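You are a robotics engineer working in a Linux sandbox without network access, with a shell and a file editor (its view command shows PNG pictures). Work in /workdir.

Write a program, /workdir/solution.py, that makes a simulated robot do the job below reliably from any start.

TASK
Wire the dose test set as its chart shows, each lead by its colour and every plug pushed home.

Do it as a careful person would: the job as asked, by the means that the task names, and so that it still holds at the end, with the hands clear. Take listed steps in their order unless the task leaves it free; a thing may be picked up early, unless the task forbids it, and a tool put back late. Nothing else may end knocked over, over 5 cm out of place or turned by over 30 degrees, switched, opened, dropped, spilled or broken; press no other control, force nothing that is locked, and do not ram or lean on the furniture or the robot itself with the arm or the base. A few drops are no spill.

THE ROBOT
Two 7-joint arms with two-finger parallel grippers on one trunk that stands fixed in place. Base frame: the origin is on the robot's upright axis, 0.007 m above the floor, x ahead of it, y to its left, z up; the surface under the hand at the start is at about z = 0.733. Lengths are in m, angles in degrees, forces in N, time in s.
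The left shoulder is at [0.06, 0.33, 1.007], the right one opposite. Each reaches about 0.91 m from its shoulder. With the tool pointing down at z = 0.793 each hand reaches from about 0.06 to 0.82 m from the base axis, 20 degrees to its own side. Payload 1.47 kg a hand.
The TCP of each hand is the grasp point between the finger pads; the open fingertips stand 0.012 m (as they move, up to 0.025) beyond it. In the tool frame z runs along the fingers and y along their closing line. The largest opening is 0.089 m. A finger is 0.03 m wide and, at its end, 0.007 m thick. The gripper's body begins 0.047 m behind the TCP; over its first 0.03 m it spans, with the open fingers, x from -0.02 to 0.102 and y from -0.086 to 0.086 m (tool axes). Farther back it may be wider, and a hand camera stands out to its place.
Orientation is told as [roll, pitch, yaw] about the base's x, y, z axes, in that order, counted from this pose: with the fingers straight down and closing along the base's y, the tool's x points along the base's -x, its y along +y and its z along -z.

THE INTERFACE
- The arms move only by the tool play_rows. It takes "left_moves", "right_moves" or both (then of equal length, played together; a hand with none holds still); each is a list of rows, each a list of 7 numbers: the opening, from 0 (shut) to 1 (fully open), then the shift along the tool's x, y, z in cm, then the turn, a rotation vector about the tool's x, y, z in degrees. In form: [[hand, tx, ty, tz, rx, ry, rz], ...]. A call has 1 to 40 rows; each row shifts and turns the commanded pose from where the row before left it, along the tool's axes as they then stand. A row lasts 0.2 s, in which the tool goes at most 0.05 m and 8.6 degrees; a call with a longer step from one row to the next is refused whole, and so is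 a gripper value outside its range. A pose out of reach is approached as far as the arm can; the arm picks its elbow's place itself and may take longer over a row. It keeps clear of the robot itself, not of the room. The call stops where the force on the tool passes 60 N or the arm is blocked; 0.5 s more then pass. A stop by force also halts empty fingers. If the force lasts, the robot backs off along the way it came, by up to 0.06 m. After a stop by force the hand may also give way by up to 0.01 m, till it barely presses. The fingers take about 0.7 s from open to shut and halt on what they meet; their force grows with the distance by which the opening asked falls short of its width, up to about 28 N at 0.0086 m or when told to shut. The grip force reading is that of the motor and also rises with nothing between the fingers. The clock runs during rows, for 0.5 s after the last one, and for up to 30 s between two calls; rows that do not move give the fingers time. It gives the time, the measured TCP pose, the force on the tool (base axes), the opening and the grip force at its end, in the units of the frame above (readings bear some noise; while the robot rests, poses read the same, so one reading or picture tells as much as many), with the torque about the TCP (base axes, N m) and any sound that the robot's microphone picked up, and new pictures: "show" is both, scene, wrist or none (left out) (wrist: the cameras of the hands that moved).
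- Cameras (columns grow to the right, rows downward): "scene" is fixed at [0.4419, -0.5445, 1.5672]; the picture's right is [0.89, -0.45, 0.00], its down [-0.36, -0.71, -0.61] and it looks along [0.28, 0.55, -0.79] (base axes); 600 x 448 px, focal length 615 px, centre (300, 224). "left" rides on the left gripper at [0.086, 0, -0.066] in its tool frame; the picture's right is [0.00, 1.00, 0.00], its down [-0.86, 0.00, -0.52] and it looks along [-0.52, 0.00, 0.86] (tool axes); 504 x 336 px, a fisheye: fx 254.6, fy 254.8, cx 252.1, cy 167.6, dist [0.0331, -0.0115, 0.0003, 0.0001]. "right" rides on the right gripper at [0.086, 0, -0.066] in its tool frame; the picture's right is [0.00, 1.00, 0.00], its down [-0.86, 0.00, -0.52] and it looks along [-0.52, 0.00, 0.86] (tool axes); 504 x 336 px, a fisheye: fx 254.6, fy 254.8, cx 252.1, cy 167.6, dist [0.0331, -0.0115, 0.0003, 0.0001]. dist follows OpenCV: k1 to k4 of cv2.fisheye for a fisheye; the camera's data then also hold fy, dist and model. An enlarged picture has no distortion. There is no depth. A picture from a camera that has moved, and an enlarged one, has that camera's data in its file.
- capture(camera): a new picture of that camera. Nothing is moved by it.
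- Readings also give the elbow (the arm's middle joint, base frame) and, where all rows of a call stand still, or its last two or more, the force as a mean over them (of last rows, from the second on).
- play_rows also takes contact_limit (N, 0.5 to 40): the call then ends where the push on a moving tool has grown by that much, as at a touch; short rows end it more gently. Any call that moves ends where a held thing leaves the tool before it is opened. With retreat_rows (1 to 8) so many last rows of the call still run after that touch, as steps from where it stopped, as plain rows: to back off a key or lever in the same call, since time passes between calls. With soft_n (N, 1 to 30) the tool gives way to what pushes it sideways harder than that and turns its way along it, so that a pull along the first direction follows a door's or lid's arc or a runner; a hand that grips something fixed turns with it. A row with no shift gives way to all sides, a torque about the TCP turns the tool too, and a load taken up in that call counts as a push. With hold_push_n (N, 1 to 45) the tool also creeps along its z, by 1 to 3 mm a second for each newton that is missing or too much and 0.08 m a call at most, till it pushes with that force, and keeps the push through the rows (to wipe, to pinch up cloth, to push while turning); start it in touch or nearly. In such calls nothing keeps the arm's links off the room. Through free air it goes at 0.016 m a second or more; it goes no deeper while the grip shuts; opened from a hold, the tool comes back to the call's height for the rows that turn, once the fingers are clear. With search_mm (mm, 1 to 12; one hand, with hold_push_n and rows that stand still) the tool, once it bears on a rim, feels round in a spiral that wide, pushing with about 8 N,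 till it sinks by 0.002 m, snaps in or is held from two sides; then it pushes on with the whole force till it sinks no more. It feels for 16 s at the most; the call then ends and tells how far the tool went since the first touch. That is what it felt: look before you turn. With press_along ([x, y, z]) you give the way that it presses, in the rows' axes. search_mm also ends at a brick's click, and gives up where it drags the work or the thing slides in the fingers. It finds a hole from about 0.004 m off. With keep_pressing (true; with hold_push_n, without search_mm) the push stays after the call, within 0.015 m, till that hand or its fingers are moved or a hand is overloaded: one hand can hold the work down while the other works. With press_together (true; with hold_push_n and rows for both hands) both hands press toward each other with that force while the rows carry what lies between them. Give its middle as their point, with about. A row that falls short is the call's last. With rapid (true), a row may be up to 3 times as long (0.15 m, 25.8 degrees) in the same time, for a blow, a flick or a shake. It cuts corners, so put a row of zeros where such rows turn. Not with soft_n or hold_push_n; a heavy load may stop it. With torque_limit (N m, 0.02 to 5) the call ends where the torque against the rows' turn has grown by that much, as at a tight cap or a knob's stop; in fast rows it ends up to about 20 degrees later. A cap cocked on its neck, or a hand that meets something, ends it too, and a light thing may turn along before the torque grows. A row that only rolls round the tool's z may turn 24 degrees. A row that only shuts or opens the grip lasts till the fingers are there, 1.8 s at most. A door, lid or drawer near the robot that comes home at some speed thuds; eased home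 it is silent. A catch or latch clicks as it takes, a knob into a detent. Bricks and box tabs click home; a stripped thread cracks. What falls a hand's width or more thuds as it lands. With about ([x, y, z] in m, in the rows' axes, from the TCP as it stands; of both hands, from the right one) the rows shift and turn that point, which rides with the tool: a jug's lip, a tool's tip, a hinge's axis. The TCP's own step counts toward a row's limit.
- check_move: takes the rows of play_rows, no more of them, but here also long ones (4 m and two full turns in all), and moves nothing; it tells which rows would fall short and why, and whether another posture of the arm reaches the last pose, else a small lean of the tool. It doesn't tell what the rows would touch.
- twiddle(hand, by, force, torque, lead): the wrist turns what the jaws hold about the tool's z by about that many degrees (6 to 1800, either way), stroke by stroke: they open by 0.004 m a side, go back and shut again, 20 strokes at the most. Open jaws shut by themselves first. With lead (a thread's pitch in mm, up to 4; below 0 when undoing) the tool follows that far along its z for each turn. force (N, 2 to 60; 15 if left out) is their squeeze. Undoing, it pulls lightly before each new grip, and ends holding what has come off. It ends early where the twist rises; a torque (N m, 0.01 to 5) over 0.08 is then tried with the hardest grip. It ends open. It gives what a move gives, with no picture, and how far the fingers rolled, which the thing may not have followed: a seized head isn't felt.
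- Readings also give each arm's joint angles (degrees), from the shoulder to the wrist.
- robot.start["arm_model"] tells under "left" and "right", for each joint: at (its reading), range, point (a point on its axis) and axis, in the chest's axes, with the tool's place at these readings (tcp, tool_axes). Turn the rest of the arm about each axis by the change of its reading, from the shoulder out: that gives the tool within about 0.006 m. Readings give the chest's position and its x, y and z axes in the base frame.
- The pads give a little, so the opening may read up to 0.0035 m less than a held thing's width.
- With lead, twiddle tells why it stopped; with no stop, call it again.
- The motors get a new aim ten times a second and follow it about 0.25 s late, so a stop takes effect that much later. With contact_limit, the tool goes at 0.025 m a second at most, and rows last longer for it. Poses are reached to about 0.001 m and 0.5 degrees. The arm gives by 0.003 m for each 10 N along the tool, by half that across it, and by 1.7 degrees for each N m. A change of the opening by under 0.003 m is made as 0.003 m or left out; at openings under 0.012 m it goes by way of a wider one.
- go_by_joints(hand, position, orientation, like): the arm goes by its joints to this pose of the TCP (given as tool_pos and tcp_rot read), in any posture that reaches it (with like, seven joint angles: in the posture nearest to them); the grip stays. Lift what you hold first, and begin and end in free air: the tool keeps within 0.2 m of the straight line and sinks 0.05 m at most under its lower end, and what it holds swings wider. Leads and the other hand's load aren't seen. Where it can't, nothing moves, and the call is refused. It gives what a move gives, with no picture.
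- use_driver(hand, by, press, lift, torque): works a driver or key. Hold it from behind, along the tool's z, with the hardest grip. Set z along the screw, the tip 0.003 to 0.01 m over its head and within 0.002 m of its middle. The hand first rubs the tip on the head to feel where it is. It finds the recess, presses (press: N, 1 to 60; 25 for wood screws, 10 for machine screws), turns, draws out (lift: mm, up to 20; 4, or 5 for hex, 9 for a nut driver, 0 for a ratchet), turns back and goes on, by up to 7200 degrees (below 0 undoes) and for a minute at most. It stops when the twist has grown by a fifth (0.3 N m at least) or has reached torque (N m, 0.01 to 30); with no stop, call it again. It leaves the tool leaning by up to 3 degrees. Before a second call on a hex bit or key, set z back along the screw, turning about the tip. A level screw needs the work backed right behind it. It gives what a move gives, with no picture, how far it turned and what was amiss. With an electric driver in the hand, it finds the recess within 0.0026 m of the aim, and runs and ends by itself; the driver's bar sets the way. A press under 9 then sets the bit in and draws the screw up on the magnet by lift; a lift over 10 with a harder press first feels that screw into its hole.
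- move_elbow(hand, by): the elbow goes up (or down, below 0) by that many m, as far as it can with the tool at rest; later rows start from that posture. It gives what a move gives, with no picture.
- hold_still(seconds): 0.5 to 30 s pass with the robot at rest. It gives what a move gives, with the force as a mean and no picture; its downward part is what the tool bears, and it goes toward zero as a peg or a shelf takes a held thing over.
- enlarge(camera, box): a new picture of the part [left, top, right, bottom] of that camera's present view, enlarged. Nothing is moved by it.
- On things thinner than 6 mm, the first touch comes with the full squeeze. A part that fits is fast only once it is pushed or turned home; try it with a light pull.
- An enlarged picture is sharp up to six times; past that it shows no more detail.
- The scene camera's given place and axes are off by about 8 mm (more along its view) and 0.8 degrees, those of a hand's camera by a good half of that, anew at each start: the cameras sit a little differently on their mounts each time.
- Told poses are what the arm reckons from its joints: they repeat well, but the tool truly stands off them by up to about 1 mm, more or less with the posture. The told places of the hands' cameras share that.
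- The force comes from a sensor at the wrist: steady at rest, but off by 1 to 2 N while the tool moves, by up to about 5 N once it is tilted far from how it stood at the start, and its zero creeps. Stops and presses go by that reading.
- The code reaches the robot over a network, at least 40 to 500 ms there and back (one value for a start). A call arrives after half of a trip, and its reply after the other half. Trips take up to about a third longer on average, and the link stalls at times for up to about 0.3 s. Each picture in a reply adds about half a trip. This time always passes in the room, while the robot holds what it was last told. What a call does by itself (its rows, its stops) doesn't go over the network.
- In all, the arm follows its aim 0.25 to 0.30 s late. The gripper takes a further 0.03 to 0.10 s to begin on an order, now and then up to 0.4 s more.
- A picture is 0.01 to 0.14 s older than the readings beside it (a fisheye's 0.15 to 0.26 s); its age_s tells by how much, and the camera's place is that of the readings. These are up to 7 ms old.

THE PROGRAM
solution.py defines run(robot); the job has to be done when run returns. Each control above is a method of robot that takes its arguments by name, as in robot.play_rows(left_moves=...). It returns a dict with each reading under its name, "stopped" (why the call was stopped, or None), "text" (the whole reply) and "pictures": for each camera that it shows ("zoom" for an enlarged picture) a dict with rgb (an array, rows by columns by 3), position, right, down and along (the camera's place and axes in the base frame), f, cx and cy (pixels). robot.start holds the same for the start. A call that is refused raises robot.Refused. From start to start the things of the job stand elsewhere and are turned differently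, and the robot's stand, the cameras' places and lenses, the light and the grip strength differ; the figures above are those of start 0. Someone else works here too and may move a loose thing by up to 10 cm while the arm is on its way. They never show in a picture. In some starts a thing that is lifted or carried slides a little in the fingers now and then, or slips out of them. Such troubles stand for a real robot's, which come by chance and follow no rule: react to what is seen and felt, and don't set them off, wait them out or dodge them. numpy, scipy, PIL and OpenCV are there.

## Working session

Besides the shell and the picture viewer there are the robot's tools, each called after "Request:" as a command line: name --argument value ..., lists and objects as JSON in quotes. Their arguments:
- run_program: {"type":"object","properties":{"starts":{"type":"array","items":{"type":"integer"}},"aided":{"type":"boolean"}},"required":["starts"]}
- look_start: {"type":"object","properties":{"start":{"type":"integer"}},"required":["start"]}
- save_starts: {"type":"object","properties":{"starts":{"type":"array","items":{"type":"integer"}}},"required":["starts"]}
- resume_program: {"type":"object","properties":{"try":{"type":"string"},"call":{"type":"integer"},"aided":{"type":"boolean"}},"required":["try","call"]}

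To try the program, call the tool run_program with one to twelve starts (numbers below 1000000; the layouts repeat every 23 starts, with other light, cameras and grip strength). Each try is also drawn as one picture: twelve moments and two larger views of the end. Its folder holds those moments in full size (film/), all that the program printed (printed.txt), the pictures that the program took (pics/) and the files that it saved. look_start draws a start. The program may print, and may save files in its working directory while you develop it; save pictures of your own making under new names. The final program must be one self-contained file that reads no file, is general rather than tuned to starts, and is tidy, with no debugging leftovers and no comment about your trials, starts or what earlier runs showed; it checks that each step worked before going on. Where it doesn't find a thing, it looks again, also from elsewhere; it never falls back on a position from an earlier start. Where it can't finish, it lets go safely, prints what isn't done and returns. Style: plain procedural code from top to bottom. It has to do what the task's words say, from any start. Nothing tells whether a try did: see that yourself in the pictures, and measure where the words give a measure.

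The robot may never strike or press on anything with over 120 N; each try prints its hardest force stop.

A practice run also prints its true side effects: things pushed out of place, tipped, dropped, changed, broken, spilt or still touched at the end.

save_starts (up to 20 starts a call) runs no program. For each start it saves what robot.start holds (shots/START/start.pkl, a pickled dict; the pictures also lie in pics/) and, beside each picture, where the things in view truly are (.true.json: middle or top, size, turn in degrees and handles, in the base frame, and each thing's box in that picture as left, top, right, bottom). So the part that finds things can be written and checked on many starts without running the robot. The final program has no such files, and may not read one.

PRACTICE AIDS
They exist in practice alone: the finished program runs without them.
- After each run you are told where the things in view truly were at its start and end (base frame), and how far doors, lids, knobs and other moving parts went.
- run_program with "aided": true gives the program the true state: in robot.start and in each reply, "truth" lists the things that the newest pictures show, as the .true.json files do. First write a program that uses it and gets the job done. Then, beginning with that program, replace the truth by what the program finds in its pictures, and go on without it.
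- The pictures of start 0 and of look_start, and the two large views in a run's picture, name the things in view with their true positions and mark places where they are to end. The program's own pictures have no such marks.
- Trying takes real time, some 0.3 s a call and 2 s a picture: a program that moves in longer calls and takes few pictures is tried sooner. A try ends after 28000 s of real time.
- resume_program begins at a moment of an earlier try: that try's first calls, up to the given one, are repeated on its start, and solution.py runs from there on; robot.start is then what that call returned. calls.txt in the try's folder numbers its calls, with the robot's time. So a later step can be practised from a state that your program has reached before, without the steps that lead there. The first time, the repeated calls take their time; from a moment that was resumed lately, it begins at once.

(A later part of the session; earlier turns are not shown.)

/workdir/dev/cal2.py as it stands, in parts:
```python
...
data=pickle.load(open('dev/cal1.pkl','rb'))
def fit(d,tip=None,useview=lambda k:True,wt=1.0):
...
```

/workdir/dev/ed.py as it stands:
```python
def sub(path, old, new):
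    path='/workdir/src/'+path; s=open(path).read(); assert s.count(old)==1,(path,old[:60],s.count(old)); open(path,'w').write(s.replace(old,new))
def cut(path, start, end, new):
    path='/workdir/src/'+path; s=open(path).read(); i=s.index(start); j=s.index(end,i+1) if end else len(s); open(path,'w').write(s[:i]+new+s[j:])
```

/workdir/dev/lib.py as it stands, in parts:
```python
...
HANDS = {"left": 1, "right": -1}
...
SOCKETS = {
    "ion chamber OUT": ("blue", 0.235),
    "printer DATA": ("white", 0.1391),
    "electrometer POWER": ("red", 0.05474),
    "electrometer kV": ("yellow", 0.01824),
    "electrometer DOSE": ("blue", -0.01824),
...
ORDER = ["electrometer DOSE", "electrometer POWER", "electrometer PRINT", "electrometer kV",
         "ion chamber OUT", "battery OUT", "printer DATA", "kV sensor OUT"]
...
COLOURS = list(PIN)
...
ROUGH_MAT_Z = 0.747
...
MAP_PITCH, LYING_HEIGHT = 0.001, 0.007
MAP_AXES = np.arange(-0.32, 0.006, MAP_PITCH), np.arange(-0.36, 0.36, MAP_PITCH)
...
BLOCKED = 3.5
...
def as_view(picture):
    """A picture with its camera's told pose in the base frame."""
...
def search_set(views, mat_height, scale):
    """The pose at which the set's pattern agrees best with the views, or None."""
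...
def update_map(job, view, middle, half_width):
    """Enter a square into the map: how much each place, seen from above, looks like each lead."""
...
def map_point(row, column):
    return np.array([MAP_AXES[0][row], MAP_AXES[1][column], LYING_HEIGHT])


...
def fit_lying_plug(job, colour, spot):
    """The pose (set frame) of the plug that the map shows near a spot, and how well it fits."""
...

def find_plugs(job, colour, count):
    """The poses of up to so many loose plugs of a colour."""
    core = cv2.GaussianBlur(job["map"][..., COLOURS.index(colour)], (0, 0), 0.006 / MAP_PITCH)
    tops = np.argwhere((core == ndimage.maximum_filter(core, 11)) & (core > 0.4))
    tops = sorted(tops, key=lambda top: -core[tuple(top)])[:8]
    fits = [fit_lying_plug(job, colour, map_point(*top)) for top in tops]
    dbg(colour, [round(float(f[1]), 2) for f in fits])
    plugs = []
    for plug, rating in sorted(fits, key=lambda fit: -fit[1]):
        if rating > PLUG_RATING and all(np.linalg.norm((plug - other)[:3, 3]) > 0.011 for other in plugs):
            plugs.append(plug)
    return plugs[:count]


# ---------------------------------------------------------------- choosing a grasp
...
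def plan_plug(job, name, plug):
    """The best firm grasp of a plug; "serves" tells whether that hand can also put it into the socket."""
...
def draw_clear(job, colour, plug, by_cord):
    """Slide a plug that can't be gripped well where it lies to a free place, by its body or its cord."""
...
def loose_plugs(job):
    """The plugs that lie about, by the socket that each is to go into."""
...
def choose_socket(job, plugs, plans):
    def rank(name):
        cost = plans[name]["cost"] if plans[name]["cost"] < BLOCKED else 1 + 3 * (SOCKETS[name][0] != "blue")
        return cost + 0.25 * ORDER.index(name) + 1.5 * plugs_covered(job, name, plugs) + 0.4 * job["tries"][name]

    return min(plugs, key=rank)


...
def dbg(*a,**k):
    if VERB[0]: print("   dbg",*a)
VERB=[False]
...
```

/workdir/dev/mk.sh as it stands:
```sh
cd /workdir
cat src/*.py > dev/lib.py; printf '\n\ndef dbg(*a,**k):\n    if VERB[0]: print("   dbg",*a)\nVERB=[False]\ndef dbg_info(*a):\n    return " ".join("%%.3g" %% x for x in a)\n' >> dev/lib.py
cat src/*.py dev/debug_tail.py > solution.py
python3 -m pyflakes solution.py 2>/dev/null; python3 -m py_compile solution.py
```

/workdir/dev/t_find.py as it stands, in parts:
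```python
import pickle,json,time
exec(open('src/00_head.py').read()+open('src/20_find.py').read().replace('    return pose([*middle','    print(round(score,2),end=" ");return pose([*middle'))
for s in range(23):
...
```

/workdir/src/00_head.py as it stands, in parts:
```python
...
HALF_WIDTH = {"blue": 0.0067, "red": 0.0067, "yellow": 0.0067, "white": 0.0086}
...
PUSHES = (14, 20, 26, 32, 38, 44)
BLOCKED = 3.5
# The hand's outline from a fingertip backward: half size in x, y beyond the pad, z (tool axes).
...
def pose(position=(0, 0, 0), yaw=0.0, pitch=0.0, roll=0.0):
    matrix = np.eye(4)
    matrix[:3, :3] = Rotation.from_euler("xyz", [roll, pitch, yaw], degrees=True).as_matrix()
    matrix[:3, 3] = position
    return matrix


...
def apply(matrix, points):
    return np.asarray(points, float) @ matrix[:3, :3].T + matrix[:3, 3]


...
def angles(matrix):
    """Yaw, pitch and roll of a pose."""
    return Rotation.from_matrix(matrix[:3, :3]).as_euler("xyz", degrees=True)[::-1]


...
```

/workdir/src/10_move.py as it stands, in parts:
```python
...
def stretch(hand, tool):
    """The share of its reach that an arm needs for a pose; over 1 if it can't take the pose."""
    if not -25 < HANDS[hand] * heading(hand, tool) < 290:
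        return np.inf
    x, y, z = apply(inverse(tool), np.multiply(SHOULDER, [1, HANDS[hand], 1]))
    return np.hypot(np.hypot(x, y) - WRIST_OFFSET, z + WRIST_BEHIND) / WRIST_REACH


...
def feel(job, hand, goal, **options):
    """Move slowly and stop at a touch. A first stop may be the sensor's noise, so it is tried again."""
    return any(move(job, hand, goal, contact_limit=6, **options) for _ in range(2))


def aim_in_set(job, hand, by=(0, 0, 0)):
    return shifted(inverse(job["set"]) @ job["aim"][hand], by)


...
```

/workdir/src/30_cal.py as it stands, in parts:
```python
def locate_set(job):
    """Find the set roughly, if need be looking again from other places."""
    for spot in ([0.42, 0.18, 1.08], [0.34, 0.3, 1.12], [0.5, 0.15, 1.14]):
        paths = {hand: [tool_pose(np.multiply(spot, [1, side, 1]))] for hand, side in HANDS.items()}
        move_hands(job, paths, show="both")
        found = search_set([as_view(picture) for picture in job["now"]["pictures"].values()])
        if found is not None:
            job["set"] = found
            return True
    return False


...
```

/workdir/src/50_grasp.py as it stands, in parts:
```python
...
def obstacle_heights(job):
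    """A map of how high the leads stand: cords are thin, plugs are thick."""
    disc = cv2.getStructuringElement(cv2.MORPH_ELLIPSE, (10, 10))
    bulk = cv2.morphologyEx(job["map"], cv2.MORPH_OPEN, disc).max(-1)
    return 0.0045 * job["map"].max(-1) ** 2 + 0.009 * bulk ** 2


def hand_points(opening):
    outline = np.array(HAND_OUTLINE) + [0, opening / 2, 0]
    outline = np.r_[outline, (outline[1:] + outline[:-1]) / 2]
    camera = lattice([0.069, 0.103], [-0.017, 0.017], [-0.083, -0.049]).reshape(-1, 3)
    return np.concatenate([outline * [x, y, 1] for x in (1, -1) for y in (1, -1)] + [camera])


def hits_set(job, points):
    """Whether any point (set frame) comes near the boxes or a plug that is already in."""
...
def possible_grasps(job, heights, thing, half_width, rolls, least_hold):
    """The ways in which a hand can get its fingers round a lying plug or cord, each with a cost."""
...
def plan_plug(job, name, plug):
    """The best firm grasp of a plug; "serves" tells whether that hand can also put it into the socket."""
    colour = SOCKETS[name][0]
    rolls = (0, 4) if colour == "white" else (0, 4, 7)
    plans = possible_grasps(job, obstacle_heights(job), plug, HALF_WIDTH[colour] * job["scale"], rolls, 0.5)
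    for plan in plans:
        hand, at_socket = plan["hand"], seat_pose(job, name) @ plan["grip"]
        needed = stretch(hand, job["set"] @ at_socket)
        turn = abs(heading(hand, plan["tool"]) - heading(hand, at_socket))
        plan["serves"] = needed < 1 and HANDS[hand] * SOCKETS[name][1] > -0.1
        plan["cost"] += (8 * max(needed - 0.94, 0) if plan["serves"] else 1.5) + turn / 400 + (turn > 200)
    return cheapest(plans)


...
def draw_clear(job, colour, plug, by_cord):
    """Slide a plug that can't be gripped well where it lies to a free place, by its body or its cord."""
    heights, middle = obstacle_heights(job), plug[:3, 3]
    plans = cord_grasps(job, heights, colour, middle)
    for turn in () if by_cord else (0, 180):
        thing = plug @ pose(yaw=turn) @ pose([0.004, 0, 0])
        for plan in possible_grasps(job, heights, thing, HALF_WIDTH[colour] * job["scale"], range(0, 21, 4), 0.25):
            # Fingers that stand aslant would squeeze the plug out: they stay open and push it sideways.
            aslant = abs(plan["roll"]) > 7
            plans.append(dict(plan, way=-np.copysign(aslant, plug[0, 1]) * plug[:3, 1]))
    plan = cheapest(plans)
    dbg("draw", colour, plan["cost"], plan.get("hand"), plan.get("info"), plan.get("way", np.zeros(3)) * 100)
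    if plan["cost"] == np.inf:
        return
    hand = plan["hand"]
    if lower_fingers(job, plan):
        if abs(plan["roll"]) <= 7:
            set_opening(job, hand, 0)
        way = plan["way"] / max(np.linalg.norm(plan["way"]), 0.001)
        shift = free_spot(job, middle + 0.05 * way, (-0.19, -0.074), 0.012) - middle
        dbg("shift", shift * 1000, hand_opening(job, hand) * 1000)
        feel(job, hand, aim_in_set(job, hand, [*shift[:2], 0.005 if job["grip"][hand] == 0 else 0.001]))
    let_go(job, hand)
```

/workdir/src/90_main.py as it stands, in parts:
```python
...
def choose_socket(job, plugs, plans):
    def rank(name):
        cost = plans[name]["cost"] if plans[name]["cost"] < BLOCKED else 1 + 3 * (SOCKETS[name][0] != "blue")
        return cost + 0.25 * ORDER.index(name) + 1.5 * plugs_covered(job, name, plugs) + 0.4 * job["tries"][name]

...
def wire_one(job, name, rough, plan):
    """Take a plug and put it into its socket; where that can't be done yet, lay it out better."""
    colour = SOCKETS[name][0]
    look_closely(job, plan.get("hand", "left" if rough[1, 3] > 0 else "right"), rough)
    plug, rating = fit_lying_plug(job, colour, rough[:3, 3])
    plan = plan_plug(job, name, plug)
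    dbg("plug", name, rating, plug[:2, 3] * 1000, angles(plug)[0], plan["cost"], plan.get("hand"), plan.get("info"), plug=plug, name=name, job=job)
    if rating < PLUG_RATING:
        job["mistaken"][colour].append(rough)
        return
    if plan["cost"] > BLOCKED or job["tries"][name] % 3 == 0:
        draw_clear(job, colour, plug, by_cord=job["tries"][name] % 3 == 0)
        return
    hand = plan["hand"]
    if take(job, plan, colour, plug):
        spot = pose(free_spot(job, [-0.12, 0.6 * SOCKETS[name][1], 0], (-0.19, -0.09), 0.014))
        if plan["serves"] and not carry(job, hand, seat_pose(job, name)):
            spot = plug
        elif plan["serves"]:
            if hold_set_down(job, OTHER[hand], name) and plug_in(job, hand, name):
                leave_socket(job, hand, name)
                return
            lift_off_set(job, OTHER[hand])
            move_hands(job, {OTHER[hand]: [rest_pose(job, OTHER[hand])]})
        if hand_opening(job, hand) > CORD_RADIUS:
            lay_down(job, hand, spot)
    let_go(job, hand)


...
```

```bash
cd /workdir; grep -n "def locate_set" src/*.py; python3 - <<'E'
import sys; sys.path.insert(0,'dev')
from ed import *
sub('30_cal.py','''found = search_set([as_view(picture) for picture in job["now"]["pictures"].values()])''','''found = search_set([as_view(picture) for picture in job["now"]["pictures"].values()], ROUGH_MAT_Z, 1.0)''')
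cut('40_map.py','def find_plugs',None,'''def find_plugs(job, colour, count):
    """The likeliest poses of up to so many loose plugs of a colour."""
    core = cv2.GaussianBlur(job["map"][..., COLOURS.index(colour)], (0, 0), 0.006 / MAP_PITCH)
    tops = np.argwhere((core == ndimage.maximum_filter(core, 11)) & (core > 0.3))
    tops = sorted(tops, key=lambda top: -core[tuple(top)])[:8]
    fits = [fit_lying_plug(job, colour, map_point(*top)) for top in tops]
    dbg(colour, [round(float(f[1]), 2) for f in fits])
    plugs = []
    for plug, rating in sorted(fits, key=lambda fit: -fit[1]):
        taken = plugs + job["mistaken"][colour]
        if rating > 0.3 and all(np.linalg.norm((plug - other)[:3, 3]) > 0.011 for other in taken):
            plugs.append(plug)
    return plugs[:count]
''')
E
sh dev/mk.sh; grep -n "SAFE_HEIGHT\|nudge\|filled" src/*.py
cat > dev/t_plan.py <<'E'
from t_map import *
import lib
VERB[0]=False
lib.lower_fingers=lambda job,plan: True
lib.set_opening=lambda *a,**k: None
lib.feel=lambda *a,**k: None
lib.let_go=lambda *a,**k: None
lib.aim_in_set=lambda *a,**k: None
lib.hand_opening=lambda *a,**k: 0
for s in range(12):
    log,D=pickle.load(open(f'runs/007_start{s}/log.pkl','rb'))
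    (sk,fr,sc),m=cal2.fit(cal2.data[s],np.array([14.1,49.9,12])/1000,wt=3)
    job=dict(scale=sc,set=fr,entered=set(),grip={'left':1,'right':1},mistaken={c:[] for c in COLOURS},tries=dict.fromkeys(SOCKETS,0),map=np.zeros((len(MAP_AXES[0]),len(MAP_AXES[1]),4),np.float32))
    for n,tag,d in D:
        v=d['view'];v['camera']=v['told']@sk[v['hand']]
        update_map(job,v,[-0.16,0.18*HANDS[v['hand']]],0.185)
    pl=loose_plugs(job); t=time.time()
    P={n:plan_plug(job,n,p) for n,p in pl.items()}
    print(s,'%.1fs'%(time.time()-t),' '.join('%.1f%s'%(P[n]['cost'],'' if P[n].get('serves',1) else '!') for n in ORDER),choose_socket(job,pl,P))
    for n in ORDER:
        if P[n]['cost']>BLOCKED:
            VERB[0]=True; t=time.time(); draw_clear(job,SOCKETS[n][0],pl[n],False); VERB[0]=False
print(time.time()-t)
E
python3 dev/t_plan.py | sed -E 's/([0-9]\.[0-9]{2})[0-9]+/\1/g' | sed -z 's/\n   dbg shift/ shift/g'
```

```text
src/30_cal.py:3:def locate_set(job):
src/90_main.py:18:    """How many other loose plugs the cord would hang over, once this socket is filled."""
0 0.3s 1.1 0.8 2.9 0.7 0.7 0.9 0.8 1.0 electrometer POWER
1 0.3s 1.6 0.9 0.7 1.2 1.1 0.8 0.9 0.8 electrometer POWER
2 0.3s inf 0.9 0.7 0.8 inf 0.8 0.8 0.8 electrometer DOSE
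   dbg draw blue 1.56 left 2 -8 4 0 1 0.00 0.99 [-73.7  67.6  -0. ] shift [-14.3  40.9  -7. ] 0
   dbg draw blue 2.24 left 8 -16 4 0 0.39 0.23 0.68 [-99.5 -10.5   0. ] shift [-41.7  25.   -7. ] 0
3 0.3s inf 0.9 0.9 1.0 inf 0.8 0.8 2.8 electrometer DOSE
   dbg draw blue 1.93 right 8 0 4 0 0.79 0 0.76 [-3.6  4.8  0. ] shift [-60.9  33.6  -7. ] 0
   dbg draw blue 1.67 left 2 16 4 0 0.68 0.00 0.76 [-97.6 -21.6   0. ] shift [-73.4 -24.7  -7. ] 0
4 0.3s 0.9 1.2 1.4 1.4 inf 0.8 0.8 1.1 electrometer DOSE
   dbg draw blue 2.07 right 8 16 2 0 0.55 0 0.86 [-75.5 -65.6   0. ] shift [-55.4 -18.8  -7. ] 0
5 0.3s 1.1 0.9 17.2! 0.9 0.9 0.8 0.8 3.5 electrometer POWER
   dbg draw white 2.11 right 8 4 4 0 0.60 0.01 0.78 [-0.3  5.   0. ] shift [-39.1  54.   -7. ] 0
   dbg draw yellow 1.93 right 8 -4 4 0 0.60 0.09 0.69 [0.5 3.8 0. ] shift [-21.6  44.   -7. ] 0
6 0.3s inf 0.7 1.0 0.9 1.3 1.0 0.8 0.8 electrometer POWER
   dbg draw blue 2.27 right 8 0 4 0 0.79 0 0.92 [-2.5  7.   0. ] shift [-58.1  -4.9  -7. ] 0
7 0.3s inf 0.8 1.1 0.9 inf 1.2 0.8 0.7 electrometer DOSE
   dbg draw blue 1.85 right 2 16 4 0 0.67 0.21 0.62 [-85.7  51.5  -0. ] shift [-25.7  33.4  -7. ] 0
   dbg draw blue 3.22 left 2 20 2 0 0.59 0.98 0.66 [-98.8 -15.6   0. ] shift [-49.2 -15.9  -7. ] 0
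8 0.3s 0.8 0.8 0.8 2.1 0.8 0.8 1.9 0.9 electrometer DOSE
9 0.3s 1.2 0.8 0.8 2.6 1.0 0.9 2.5 0.8 electrometer POWER
10 0.3s inf 1.0 0.8 0.8 1.3 0.8 0.8 0.9 electrometer DOSE
   dbg draw blue 2.21 right 8 0 4 0 0.79 0 0.81 [-2.5  6.9  0. ] shift [-52.7  52.   -7. ] 0
11 0.3s 2.6 0.9 1.3 0.8 1.5 1.0 0.8 1.1 electrometer POWER
0.32
```

```bash
cd /workdir; python3 - <<'E'
import sys; sys.path.insert(0,'dev')
from ed import *
sub('00_head.py','BLOCKED = 3.5','BLOCKED = 2.5')
sub('50_grasp.py','''    plans = possible_grasps(job, obstacle_heights(job), plug, HALF_WIDTH[colour] * job["scale"], rolls, 0.5)
''','''    plans = possible_grasps(job, obstacle_heights(job), plug, HALF_WIDTH[colour] * job["scale"], rolls, 0.5)
    plans = [plan for plan in plans if plan["cost"] < BLOCKED]
''')
sub('90_main.py','plans[name]["cost"] < BLOCKED','plans[name]["cost"] < np.inf')
sub('90_main.py','plan["cost"] > BLOCKED','plan["cost"] == np.inf')
sub('50_grasp.py','''        feel(job, hand, aim_in_set(job, hand, [*shift[:2], 0.005 if job["grip"][hand] == 0 else 0.001]))
''','''        shift[2] = 0.005 if job["grip"][hand] == 0 else 0.001
        turn = np.clip(np.clip(angles(plug)[0], -80, 80) - angles(plug)[0], -45, 45)
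        goals = [pose(middle + shift, share * turn) @ aim_in_set(job, hand, -middle) for share in (1, 0.5, 0)]
        feel(job, hand, next((goal for goal in goals if stretch(hand, job["set"] @ goal) < 1
                              and not hits_set(job, apply(goal, hand_points(plan["opening"])))), goals[-1]))
''')
E
sh dev/mk.sh
cat > dev/summ.py <<'E'
import sys,re,glob
full='-v' in sys.argv
for d in sorted([a for a in sys.argv[1:] if a[0]!='-'],key=lambda a:(a[:8],int(re.findall(r'\d+',a)[1]))):
    out=[]; line=''; bad=False
    def flush():
        global line,bad
        if line: out.append('\n'+line if bad or full else ' '+short)
        line=''; bad=False
    for l in open(d+'/debug.txt'):
        l=l.rstrip(); m=re.match(r'\[(\d+)\] (\S+) ?(.*)',l)
        if not m:
            flush(); out.append((' ' if l.startswith('real') else '\n')+l); continue
        n,k,r=m.groups(); r=re.sub(r'\s+',' ',r).replace('[ ','[').replace(' ]',']').replace('electrometer ','').replace(' OUT','').replace('ion chamber','ion').replace('printer DATA','prn').replace('kV sensor','sens').replace('battery','bat')
        r=re.sub(r'(\d\.\d\d)\d+',r'\1',r); w=r.split()
        if k in('blue','red','yellow','white','survey','side','close','plans'): continue
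        if k=='track':
            v=[abs(float(x)) for x in re.search(r'\[(.*)\]',r).group(1).split()]
            if max(v)>2.5: line+=' |TRACK '+r; bad=True
        elif k=='calibrated': flush(); line=short='cal(%s)'%' '.join(w[:4])
        elif k=='plug': flush(); line=f'[{n}] '+r; short=w[0]; bad=True; odd=False
        elif k=='down': line+=' |dn '+r[:-4]
        elif k=='closed': line+=' |cl '+r
        elif k=='brace':
            line+=' |br '+r
            if float(w[-1])<15: odd=True
        elif k=='carried':
            if not r.startswith('True'): line+=' |CARRY '+r[:80]; odd=True
        elif k=='inhand':
            line+=' |ih '+r
            if 'None' in r or float(w[0])<0.75: odd=True
        elif k in('aligned','contact','search','push'):
            b=re.findall(r'\[(.*?)\]',r); p=b[0].split(); a=b[1].split()
            line+=' |'+(k[0] if k!='push' else w[0])+':'+p[0]+('*' if 'snap' in r else '')+('(%s)'%','.join(p[1:]) if k in('search','aligned') or w[0]=='1' else '')
            if 'snap' in r: short+='*'+(w[0] if k=='push' else k[0])
            if k=='search' or line.count('|a:')>1: odd=True
        elif k=='gap':
            if '=>' in line:
                short+=' g'+w[2][:4]; line+=' g'+w[2][:4]
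            else: line+=' |gap '+' '.join(w[1:])
        elif k=='seated': line+=' => '+r; bad=odd or 'False' in r or 'TRACK' in line
        else: line+=' |'+k.upper()+' '+r; odd=bad=True
    flush()
    print('==',d[5:],''.join(out))
E
```

```text
(no output)
```

Request:
run_program --starts '[0,1,2,3,4,5,6,7]' --aided true

```text
start 0: the program ran to its end; ended at 897 s after 349 calls; force stops 0; side effects: none; picture: runs/009_start0/film.png
truly, at the start (base frame, m): blue test lead middle [0.61, -0.001, 0.745]; blue plug middle [0.603, 0.179, 0.748], turned -58.0 degrees; blue plug middle [0.644, -0.219, 0.748], turned -174.0 degrees; red test lead middle [0.575, 0.005, 0.744]; red plug middle [0.553, 0.223, 0.748], turned 6.0 degrees; red plug middle [0.596, -0.213, 0.748], turned -174.0 degrees; white test lead middle [0.523, 0.014, 0.744]; white plug middle [0.505, 0.222, 0.747], turned -9.0 degrees; white plug middle [0.558, -0.187, 0.747], turned -169.0 degrees; yellow test lead middle [0.485, -0.004, 0.746]; yellow plug middle [0.459, 0.166, 0.748], turned -40.0 degrees; yellow plug middle [0.533, -0.189, 0.748], turned -131.0 degrees; dose test set middle [0.609, 0.009, 0.782], turned -84.0 degrees
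truly, at the end (base frame, m): blue test lead middle [0.587, 0.088, 0.764]; blue plug middle [0.657, 0.258, 0.783], turned -94.0 degrees; blue plug middle [0.682, -0.003, 0.783], turned -84.0 degrees; red test lead middle [0.596, -0.074, 0.762]; red plug middle [0.665, 0.07, 0.782], turned -82.0 degrees; red plug middle [0.694, -0.228, 0.783], turned -87.0 degrees; white test lead middle [0.533, -0.041, 0.752]; white plug middle [0.492, 0.075, 0.75], turned -43.0 degrees; white plug middle [0.676, -0.042, 0.783], turned -84.0 degrees; yellow test lead middle [0.587, -0.052, 0.768]; yellow plug middle [0.671, 0.034, 0.783], turned -85.0 degrees; yellow plug middle [0.687, -0.129, 0.783], turned -84.0 degrees; dose test set middle [0.611, 0.009, 0.782], turned -84.0 degrees
not done: ['printer DATA'] 16 0

start 1: the program ran to its end; ended at 752 s after 294 calls; force stops 0; side effects: none; picture: runs/009_start1/film.png
truly, at the start (base frame, m): blue test lead middle [0.593, -0.079, 0.75]; blue plug middle [0.635, 0.119, 0.754], turned -58.0 degrees; blue plug middle [0.612, -0.301, 0.754], turned -177.0 degrees; red test lead middle [0.546, -0.071, 0.75]; red plug middle [0.54, 0.145, 0.754], turned 10.0 degrees; red plug middle [0.565, -0.281, 0.754], turned -153.0 degrees; white test lead middle [0.519, -0.068, 0.752]; white plug middle [0.478, 0.116, 0.753], turned 50.0 degrees; white plug middle [0.51, -0.264, 0.753], turned -133.0 degrees; yellow test lead middle [0.466, -0.081, 0.75]; yellow plug middle [0.445, 0.138, 0.754], turned 4.0 degrees; yellow plug middle [0.472, -0.301, 0.754], turned -177.0 degrees; dose test set middle [0.586, -0.074, 0.788], turned -87.0 degrees
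truly, at the end (base frame, m): blue test lead middle [0.595, 0.006, 0.773]; blue plug middle [0.662, 0.172, 0.789], turned -87.0 degrees; blue plug middle [0.677, -0.089, 0.789], turned -87.0 degrees; red test lead middle [0.605, -0.15, 0.766]; red plug middle [0.662, -0.015, 0.788], turned -86.0 degrees; red plug middle [0.679, -0.313, 0.788], turned -89.0 degrees; white test lead middle [0.583, -0.029, 0.763]; white plug middle [0.656, 0.074, 0.789], turned -92.0 degrees; white plug middle [0.668, -0.127, 0.788], turned -88.0 degrees; yellow test lead middle [0.565, -0.129, 0.778]; yellow plug middle [0.667, -0.052, 0.789], turned -87.0 degrees; yellow plug middle [0.676, -0.214, 0.789], turned 138.0 degrees; dose test set middle [0.607, -0.074, 0.788], turned -87.0 degrees
not done: [] 9 0

start 2: the program ran to its end; ended at 857 s after 359 calls; force stops 0; side effects: none; picture: runs/009_start2/film.png
truly, at the start (base frame, m): blue test lead middle [0.582, -0.054, 0.757]; blue plug middle [0.595, 0.156, 0.76], turned 6.0 degrees; blue plug middle [0.537, -0.244, 0.76], turned 133.0 degrees; red test lead middle [0.547, -0.018, 0.756]; red plug middle [0.536, 0.14, 0.76], turned 34.0 degrees; red plug middle [0.497, -0.188, 0.76], turned -176.0 degrees; white test lead middle [0.468, -0.028, 0.756]; white plug middle [0.481, 0.148, 0.759], turned -7.0 degrees; white plug middle [0.45, -0.201, 0.759], turned -168.0 degrees; yellow test lead middle [0.434, -0.037, 0.756]; yellow plug middle [0.427, 0.148, 0.76], turned 11.0 degrees; yellow plug middle [0.409, -0.225, 0.76], turned 171.0 degrees; dose test set middle [0.548, -0.046, 0.792], turned -94.0 degrees
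truly, at the end (base frame, m): blue test lead middle [0.554, 0.018, 0.775]; blue plug middle [0.63, 0.176, 0.793], turned -93.0 degrees; blue plug middle [0.614, -0.068, 0.793], turned -93.0 degrees; red test lead middle [0.557, -0.116, 0.783]; red plug middle [0.609, 0.003, 0.792], turned -93.0 degrees; red plug middle [0.59, -0.275, 0.792], turned -97.0 degrees; white test lead middle [0.512, -0.033, 0.771]; white plug middle [0.614, 0.084, 0.792], turned -94.0 degrees; white plug middle [0.602, -0.102, 0.792], turned -94.0 degrees; yellow test lead middle [0.504, -0.135, 0.773]; yellow plug middle [0.607, -0.032, 0.793], turned -94.0 degrees; yellow plug middle [0.6, -0.184, 0.793], turned -93.0 degrees; dose test set middle [0.551, -0.046, 0.792], turned -94.0 degrees
not done: [] 13 0

start 3: the program ran to its end; ended at 821 s after 331 calls; force stops 0; side effects: none; picture: runs/009_start3/film.png
truly, at the start (base frame, m): blue test lead middle [0.625, -0.09, 0.758]; blue plug middle [0.637, 0.099, 0.762], turned 16.0 degrees; blue plug middle [0.67, -0.258, 0.762], turned -141.0 degrees; red test lead middle [0.576, -0.09, 0.758]; red plug middle [0.589, 0.096, 0.762], turned 18.0 degrees; red plug middle [0.59, -0.269, 0.762], turned -160.0 degrees; white test lead middle [0.541, -0.063, 0.759]; white plug middle [0.529, 0.131, 0.761], turned -18.0 degrees; white plug middle [0.511, -0.267, 0.761], turned 169.0 degrees; yellow test lead middle [0.502, -0.085, 0.758]; yellow plug middle [0.486, 0.12, 0.762], turned 2.0 degrees; yellow plug middle [0.488, -0.296, 0.762], turned 176.0 degrees; dose test set middle [0.608, -0.087, 0.794], turned -90.0 degrees
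truly, at the end (base frame, m): blue test lead middle [0.598, -0.013, 0.776]; blue plug middle [0.68, 0.143, 0.795], turned -90.0 degrees; blue plug middle [0.679, -0.105, 0.795], turned -90.0 degrees; red test lead middle [0.603, -0.15, 0.775]; red plug middle [0.67, -0.034, 0.795], turned -90.0 degrees; red plug middle [0.669, -0.316, 0.795], turned -92.0 degrees; white test lead middle [0.577, -0.074, 0.774]; white plug middle [0.67, 0.049, 0.795], turned -91.0 degrees; white plug middle [0.669, -0.141, 0.794], turned -89.0 degrees; yellow test lead middle [0.579, -0.148, 0.788]; yellow plug middle [0.672, -0.069, 0.795], turned -91.0 degrees; yellow plug middle [0.672, -0.223, 0.795], turned -91.0 degrees; dose test set middle [0.614, -0.087, 0.794], turned -90.0 degrees
not done: [] 10 0

start 4: the program ran to its end; ended at 1014 s after 364 calls; force stops 0; side effects: none; picture: runs/009_start4/film.png
truly, at the start (base frame, m): blue test lead middle [0.615, -0.142, 0.751]; blue plug middle [0.654, 0.047, 0.753], turned 41.0 degrees; blue plug middle [0.609, -0.331, 0.753], turned 166.0 degrees; red test lead middle [0.578, -0.125, 0.749]; red plug middle [0.577, 0.063, 0.753], turned 16.0 degrees; red plug middle [0.566, -0.314, 0.753], turned -171.0 degrees; white test lead middle [0.528, -0.144, 0.749]; white plug middle [0.53, 0.06, 0.752], turned 0.0 degrees; white plug middle [0.507, -0.334, 0.752], turned 180.0 degrees; yellow test lead middle [0.488, -0.166, 0.75]; yellow plug middle [0.507, 0.022, 0.753], turned 0.0 degrees; yellow plug middle [0.484, -0.346, 0.753], turned -141.0 degrees
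truly, at the end (base frame, m): blue test lead middle [0.53, -0.206, 0.759]; blue plug middle [0.575, -0.134, 0.764], turned -68.0 degrees; blue plug middle [0.68, -0.176, 0.787], turned -90.0 degrees; red test lead middle [0.594, -0.23, 0.769]; red plug middle [0.67, -0.101, 0.786], turned -91.0 degrees; red plug middle [0.67, -0.397, 0.787], turned -94.0 degrees; white test lead middle [0.569, -0.125, 0.765]; white plug middle [0.67, -0.016, 0.787], turned -88.0 degrees; white plug middle [0.67, -0.214, 0.787], turned -89.0 degrees; yellow test lead middle [0.52, -0.234, 0.759]; yellow plug middle [0.58, -0.15, 0.753], turned -100.0 degrees; yellow plug middle [0.672, -0.3, 0.787], turned -90.0 degrees; dose test set middle [0.612, -0.157, 0.786], turned -90.0 degrees; wiring chart middle [0.937, -0.036, 0.875], turned -86.0 degrees
not done: ['ion chamber OUT'] 16 0

start 5: the program ran to its end; ended at 865 s after 383 calls; force stops 0; side effects: none; picture: runs/009_start5/film.png
truly, at the start (base frame, m): blue test lead middle [0.642, 0.071, 0.75]; blue plug middle [0.697, 0.247, 0.754], turned -61.0 degrees; blue plug middle [0.652, -0.128, 0.754], turned -176.0 degrees; red test lead middle [0.58, 0.082, 0.753]; red plug middle [0.606, 0.27, 0.754], turned 2.0 degrees; red plug middle [0.619, -0.073, 0.754], turned -154.0 degrees; white test lead middle [0.569, 0.059, 0.75]; white plug middle [0.543, 0.247, 0.753], turned 9.0 degrees; white plug middle [0.575, -0.138, 0.753], turned -178.0 degrees; yellow test lead middle [0.556, 0.061, 0.751]; yellow plug middle [0.512, 0.232, 0.754], turned 33.0 degrees; yellow plug middle [0.558, -0.131, 0.754], turned 178.0 degrees
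truly, at the end (base frame, m): blue test lead middle [0.645, 0.147, 0.77]; blue plug middle [0.726, 0.298, 0.786], turned -89.0 degrees; blue plug middle [0.732, 0.054, 0.786], turned -89.0 degrees; red test lead middle [0.651, -0.027, 0.768]; red plug middle [0.721, 0.124, 0.786], turned -88.0 degrees; red plug middle [0.728, -0.155, 0.786], turned -90.0 degrees; white test lead middle [0.633, 0.079, 0.764]; white plug middle [0.719, 0.205, 0.786], turned -89.0 degrees; white plug middle [0.723, 0.017, 0.786], turned -86.0 degrees; yellow test lead middle [0.64, 0.02, 0.772]; yellow plug middle [0.724, 0.089, 0.787], turned -90.0 degrees; yellow plug middle [0.728, -0.063, 0.786], turned -89.0 degrees; dose test set middle [0.667, 0.07, 0.785], turned -89.0 degrees
not done: [] 10 2

start 6: the program ran to its end; ended at 861 s after 324 calls; force stops 0; side effects: none; picture: runs/009_start6/film.png
truly, at the start (base frame, m): blue test lead middle [0.624, 0.142, 0.744]; blue plug middle [0.606, 0.357, 0.749], turned 9.0 degrees; blue plug middle [0.679, -0.058, 0.749], turned -164.0 degrees; red test lead middle [0.585, 0.151, 0.744]; red plug middle [0.555, 0.346, 0.749], turned -24.0 degrees; red plug middle [0.581, -0.049, 0.749], turned 146.0 degrees; white test lead middle [0.526, 0.128, 0.744]; white plug middle [0.515, 0.338, 0.748], turned 4.0 degrees; white plug middle [0.531, -0.081, 0.748], turned 177.0 degrees; yellow test lead middle [0.51, 0.117, 0.744]; yellow plug middle [0.457, 0.305, 0.749], turned 50.0 degrees; yellow plug middle [0.503, -0.097, 0.749], turned -177.0 degrees; dose test set middle [0.612, 0.13, 0.782], turned -86.0 degrees
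truly, at the end (base frame, m): blue test lead middle [0.603, 0.205, 0.764]; blue plug middle [0.666, 0.375, 0.783], turned -85.0 degrees; blue plug middle [0.686, 0.117, 0.783], turned -85.0 degrees; red test lead middle [0.601, 0.053, 0.768]; red plug middle [0.67, 0.19, 0.783], turned -83.0 degrees; red plug middle [0.692, -0.104, 0.783], turned -89.0 degrees; white test lead middle [0.565, 0.168, 0.759]; white plug middle [0.663, 0.277, 0.783], turned -86.0 degrees; white plug middle [0.678, 0.08, 0.782], turned -89.0 degrees; yellow test lead middle [0.605, 0.062, 0.764]; yellow plug middle [0.675, 0.154, 0.783], turned -86.0 degrees; yellow plug middle [0.688, -0.007, 0.783], turned -85.0 degrees; dose test set middle [0.616, 0.13, 0.782], turned -85.0 degrees
not done: [] 11 0

start 7: the program ran to its end; ended at 912 s after 373 calls; force stops 0; side effects: none; picture: runs/009_start7/film.png
truly, at the start (base frame, m): blue test lead middle [0.59, -0.068, 0.751]; blue plug middle [0.608, 0.14, 0.755], turned 11.0 degrees; blue plug middle [0.566, -0.261, 0.755], turned 150.0 degrees; red test lead middle [0.532, -0.057, 0.751]; red plug middle [0.535, 0.148, 0.755], turned -3.0 degrees; red plug middle [0.517, -0.262, 0.755], turned 177.0 degrees; white test lead middle [0.482, -0.057, 0.751]; white plug middle [0.491, 0.149, 0.754], turned -3.0 degrees; white plug middle [0.488, -0.243, 0.754], turned 143.0 degrees; yellow test lead middle [0.458, -0.047, 0.754]; yellow plug middle [0.435, 0.109, 0.755], turned 32.0 degrees; yellow plug middle [0.451, -0.218, 0.755], turned -157.0 degrees; dose test set middle [0.559, -0.059, 0.787], turned -93.0 degrees
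truly, at the end (base frame, m): blue test lead middle [0.619, -0.033, 0.764]; blue plug middle [0.621, 0.142, 0.755], turned 21.0 degrees; blue plug middle [0.669, -0.079, 0.788], turned -89.0 degrees; red test lead middle [0.603, -0.138, 0.765]; red plug middle [0.662, -0.008, 0.787], turned -89.0 degrees; red plug middle [0.664, -0.289, 0.787], turned -91.0 degrees; white test lead middle [0.568, -0.052, 0.767]; white plug middle [0.662, 0.073, 0.787], turned -88.0 degrees; white plug middle [0.663, -0.114, 0.787], turned -90.0 degrees; yellow test lead middle [0.567, -0.152, 0.767]; yellow plug middle [0.665, -0.043, 0.788], turned -90.0 degrees; yellow plug middle [0.665, -0.197, 0.788], turned -90.0 degrees; dose test set middle [0.607, -0.062, 0.787], turned -90.0 degrees; wiring chart middle [0.899, -0.087, 0.875], turned -98.0 degrees
not done: ['ion chamber OUT'] 16 0
```

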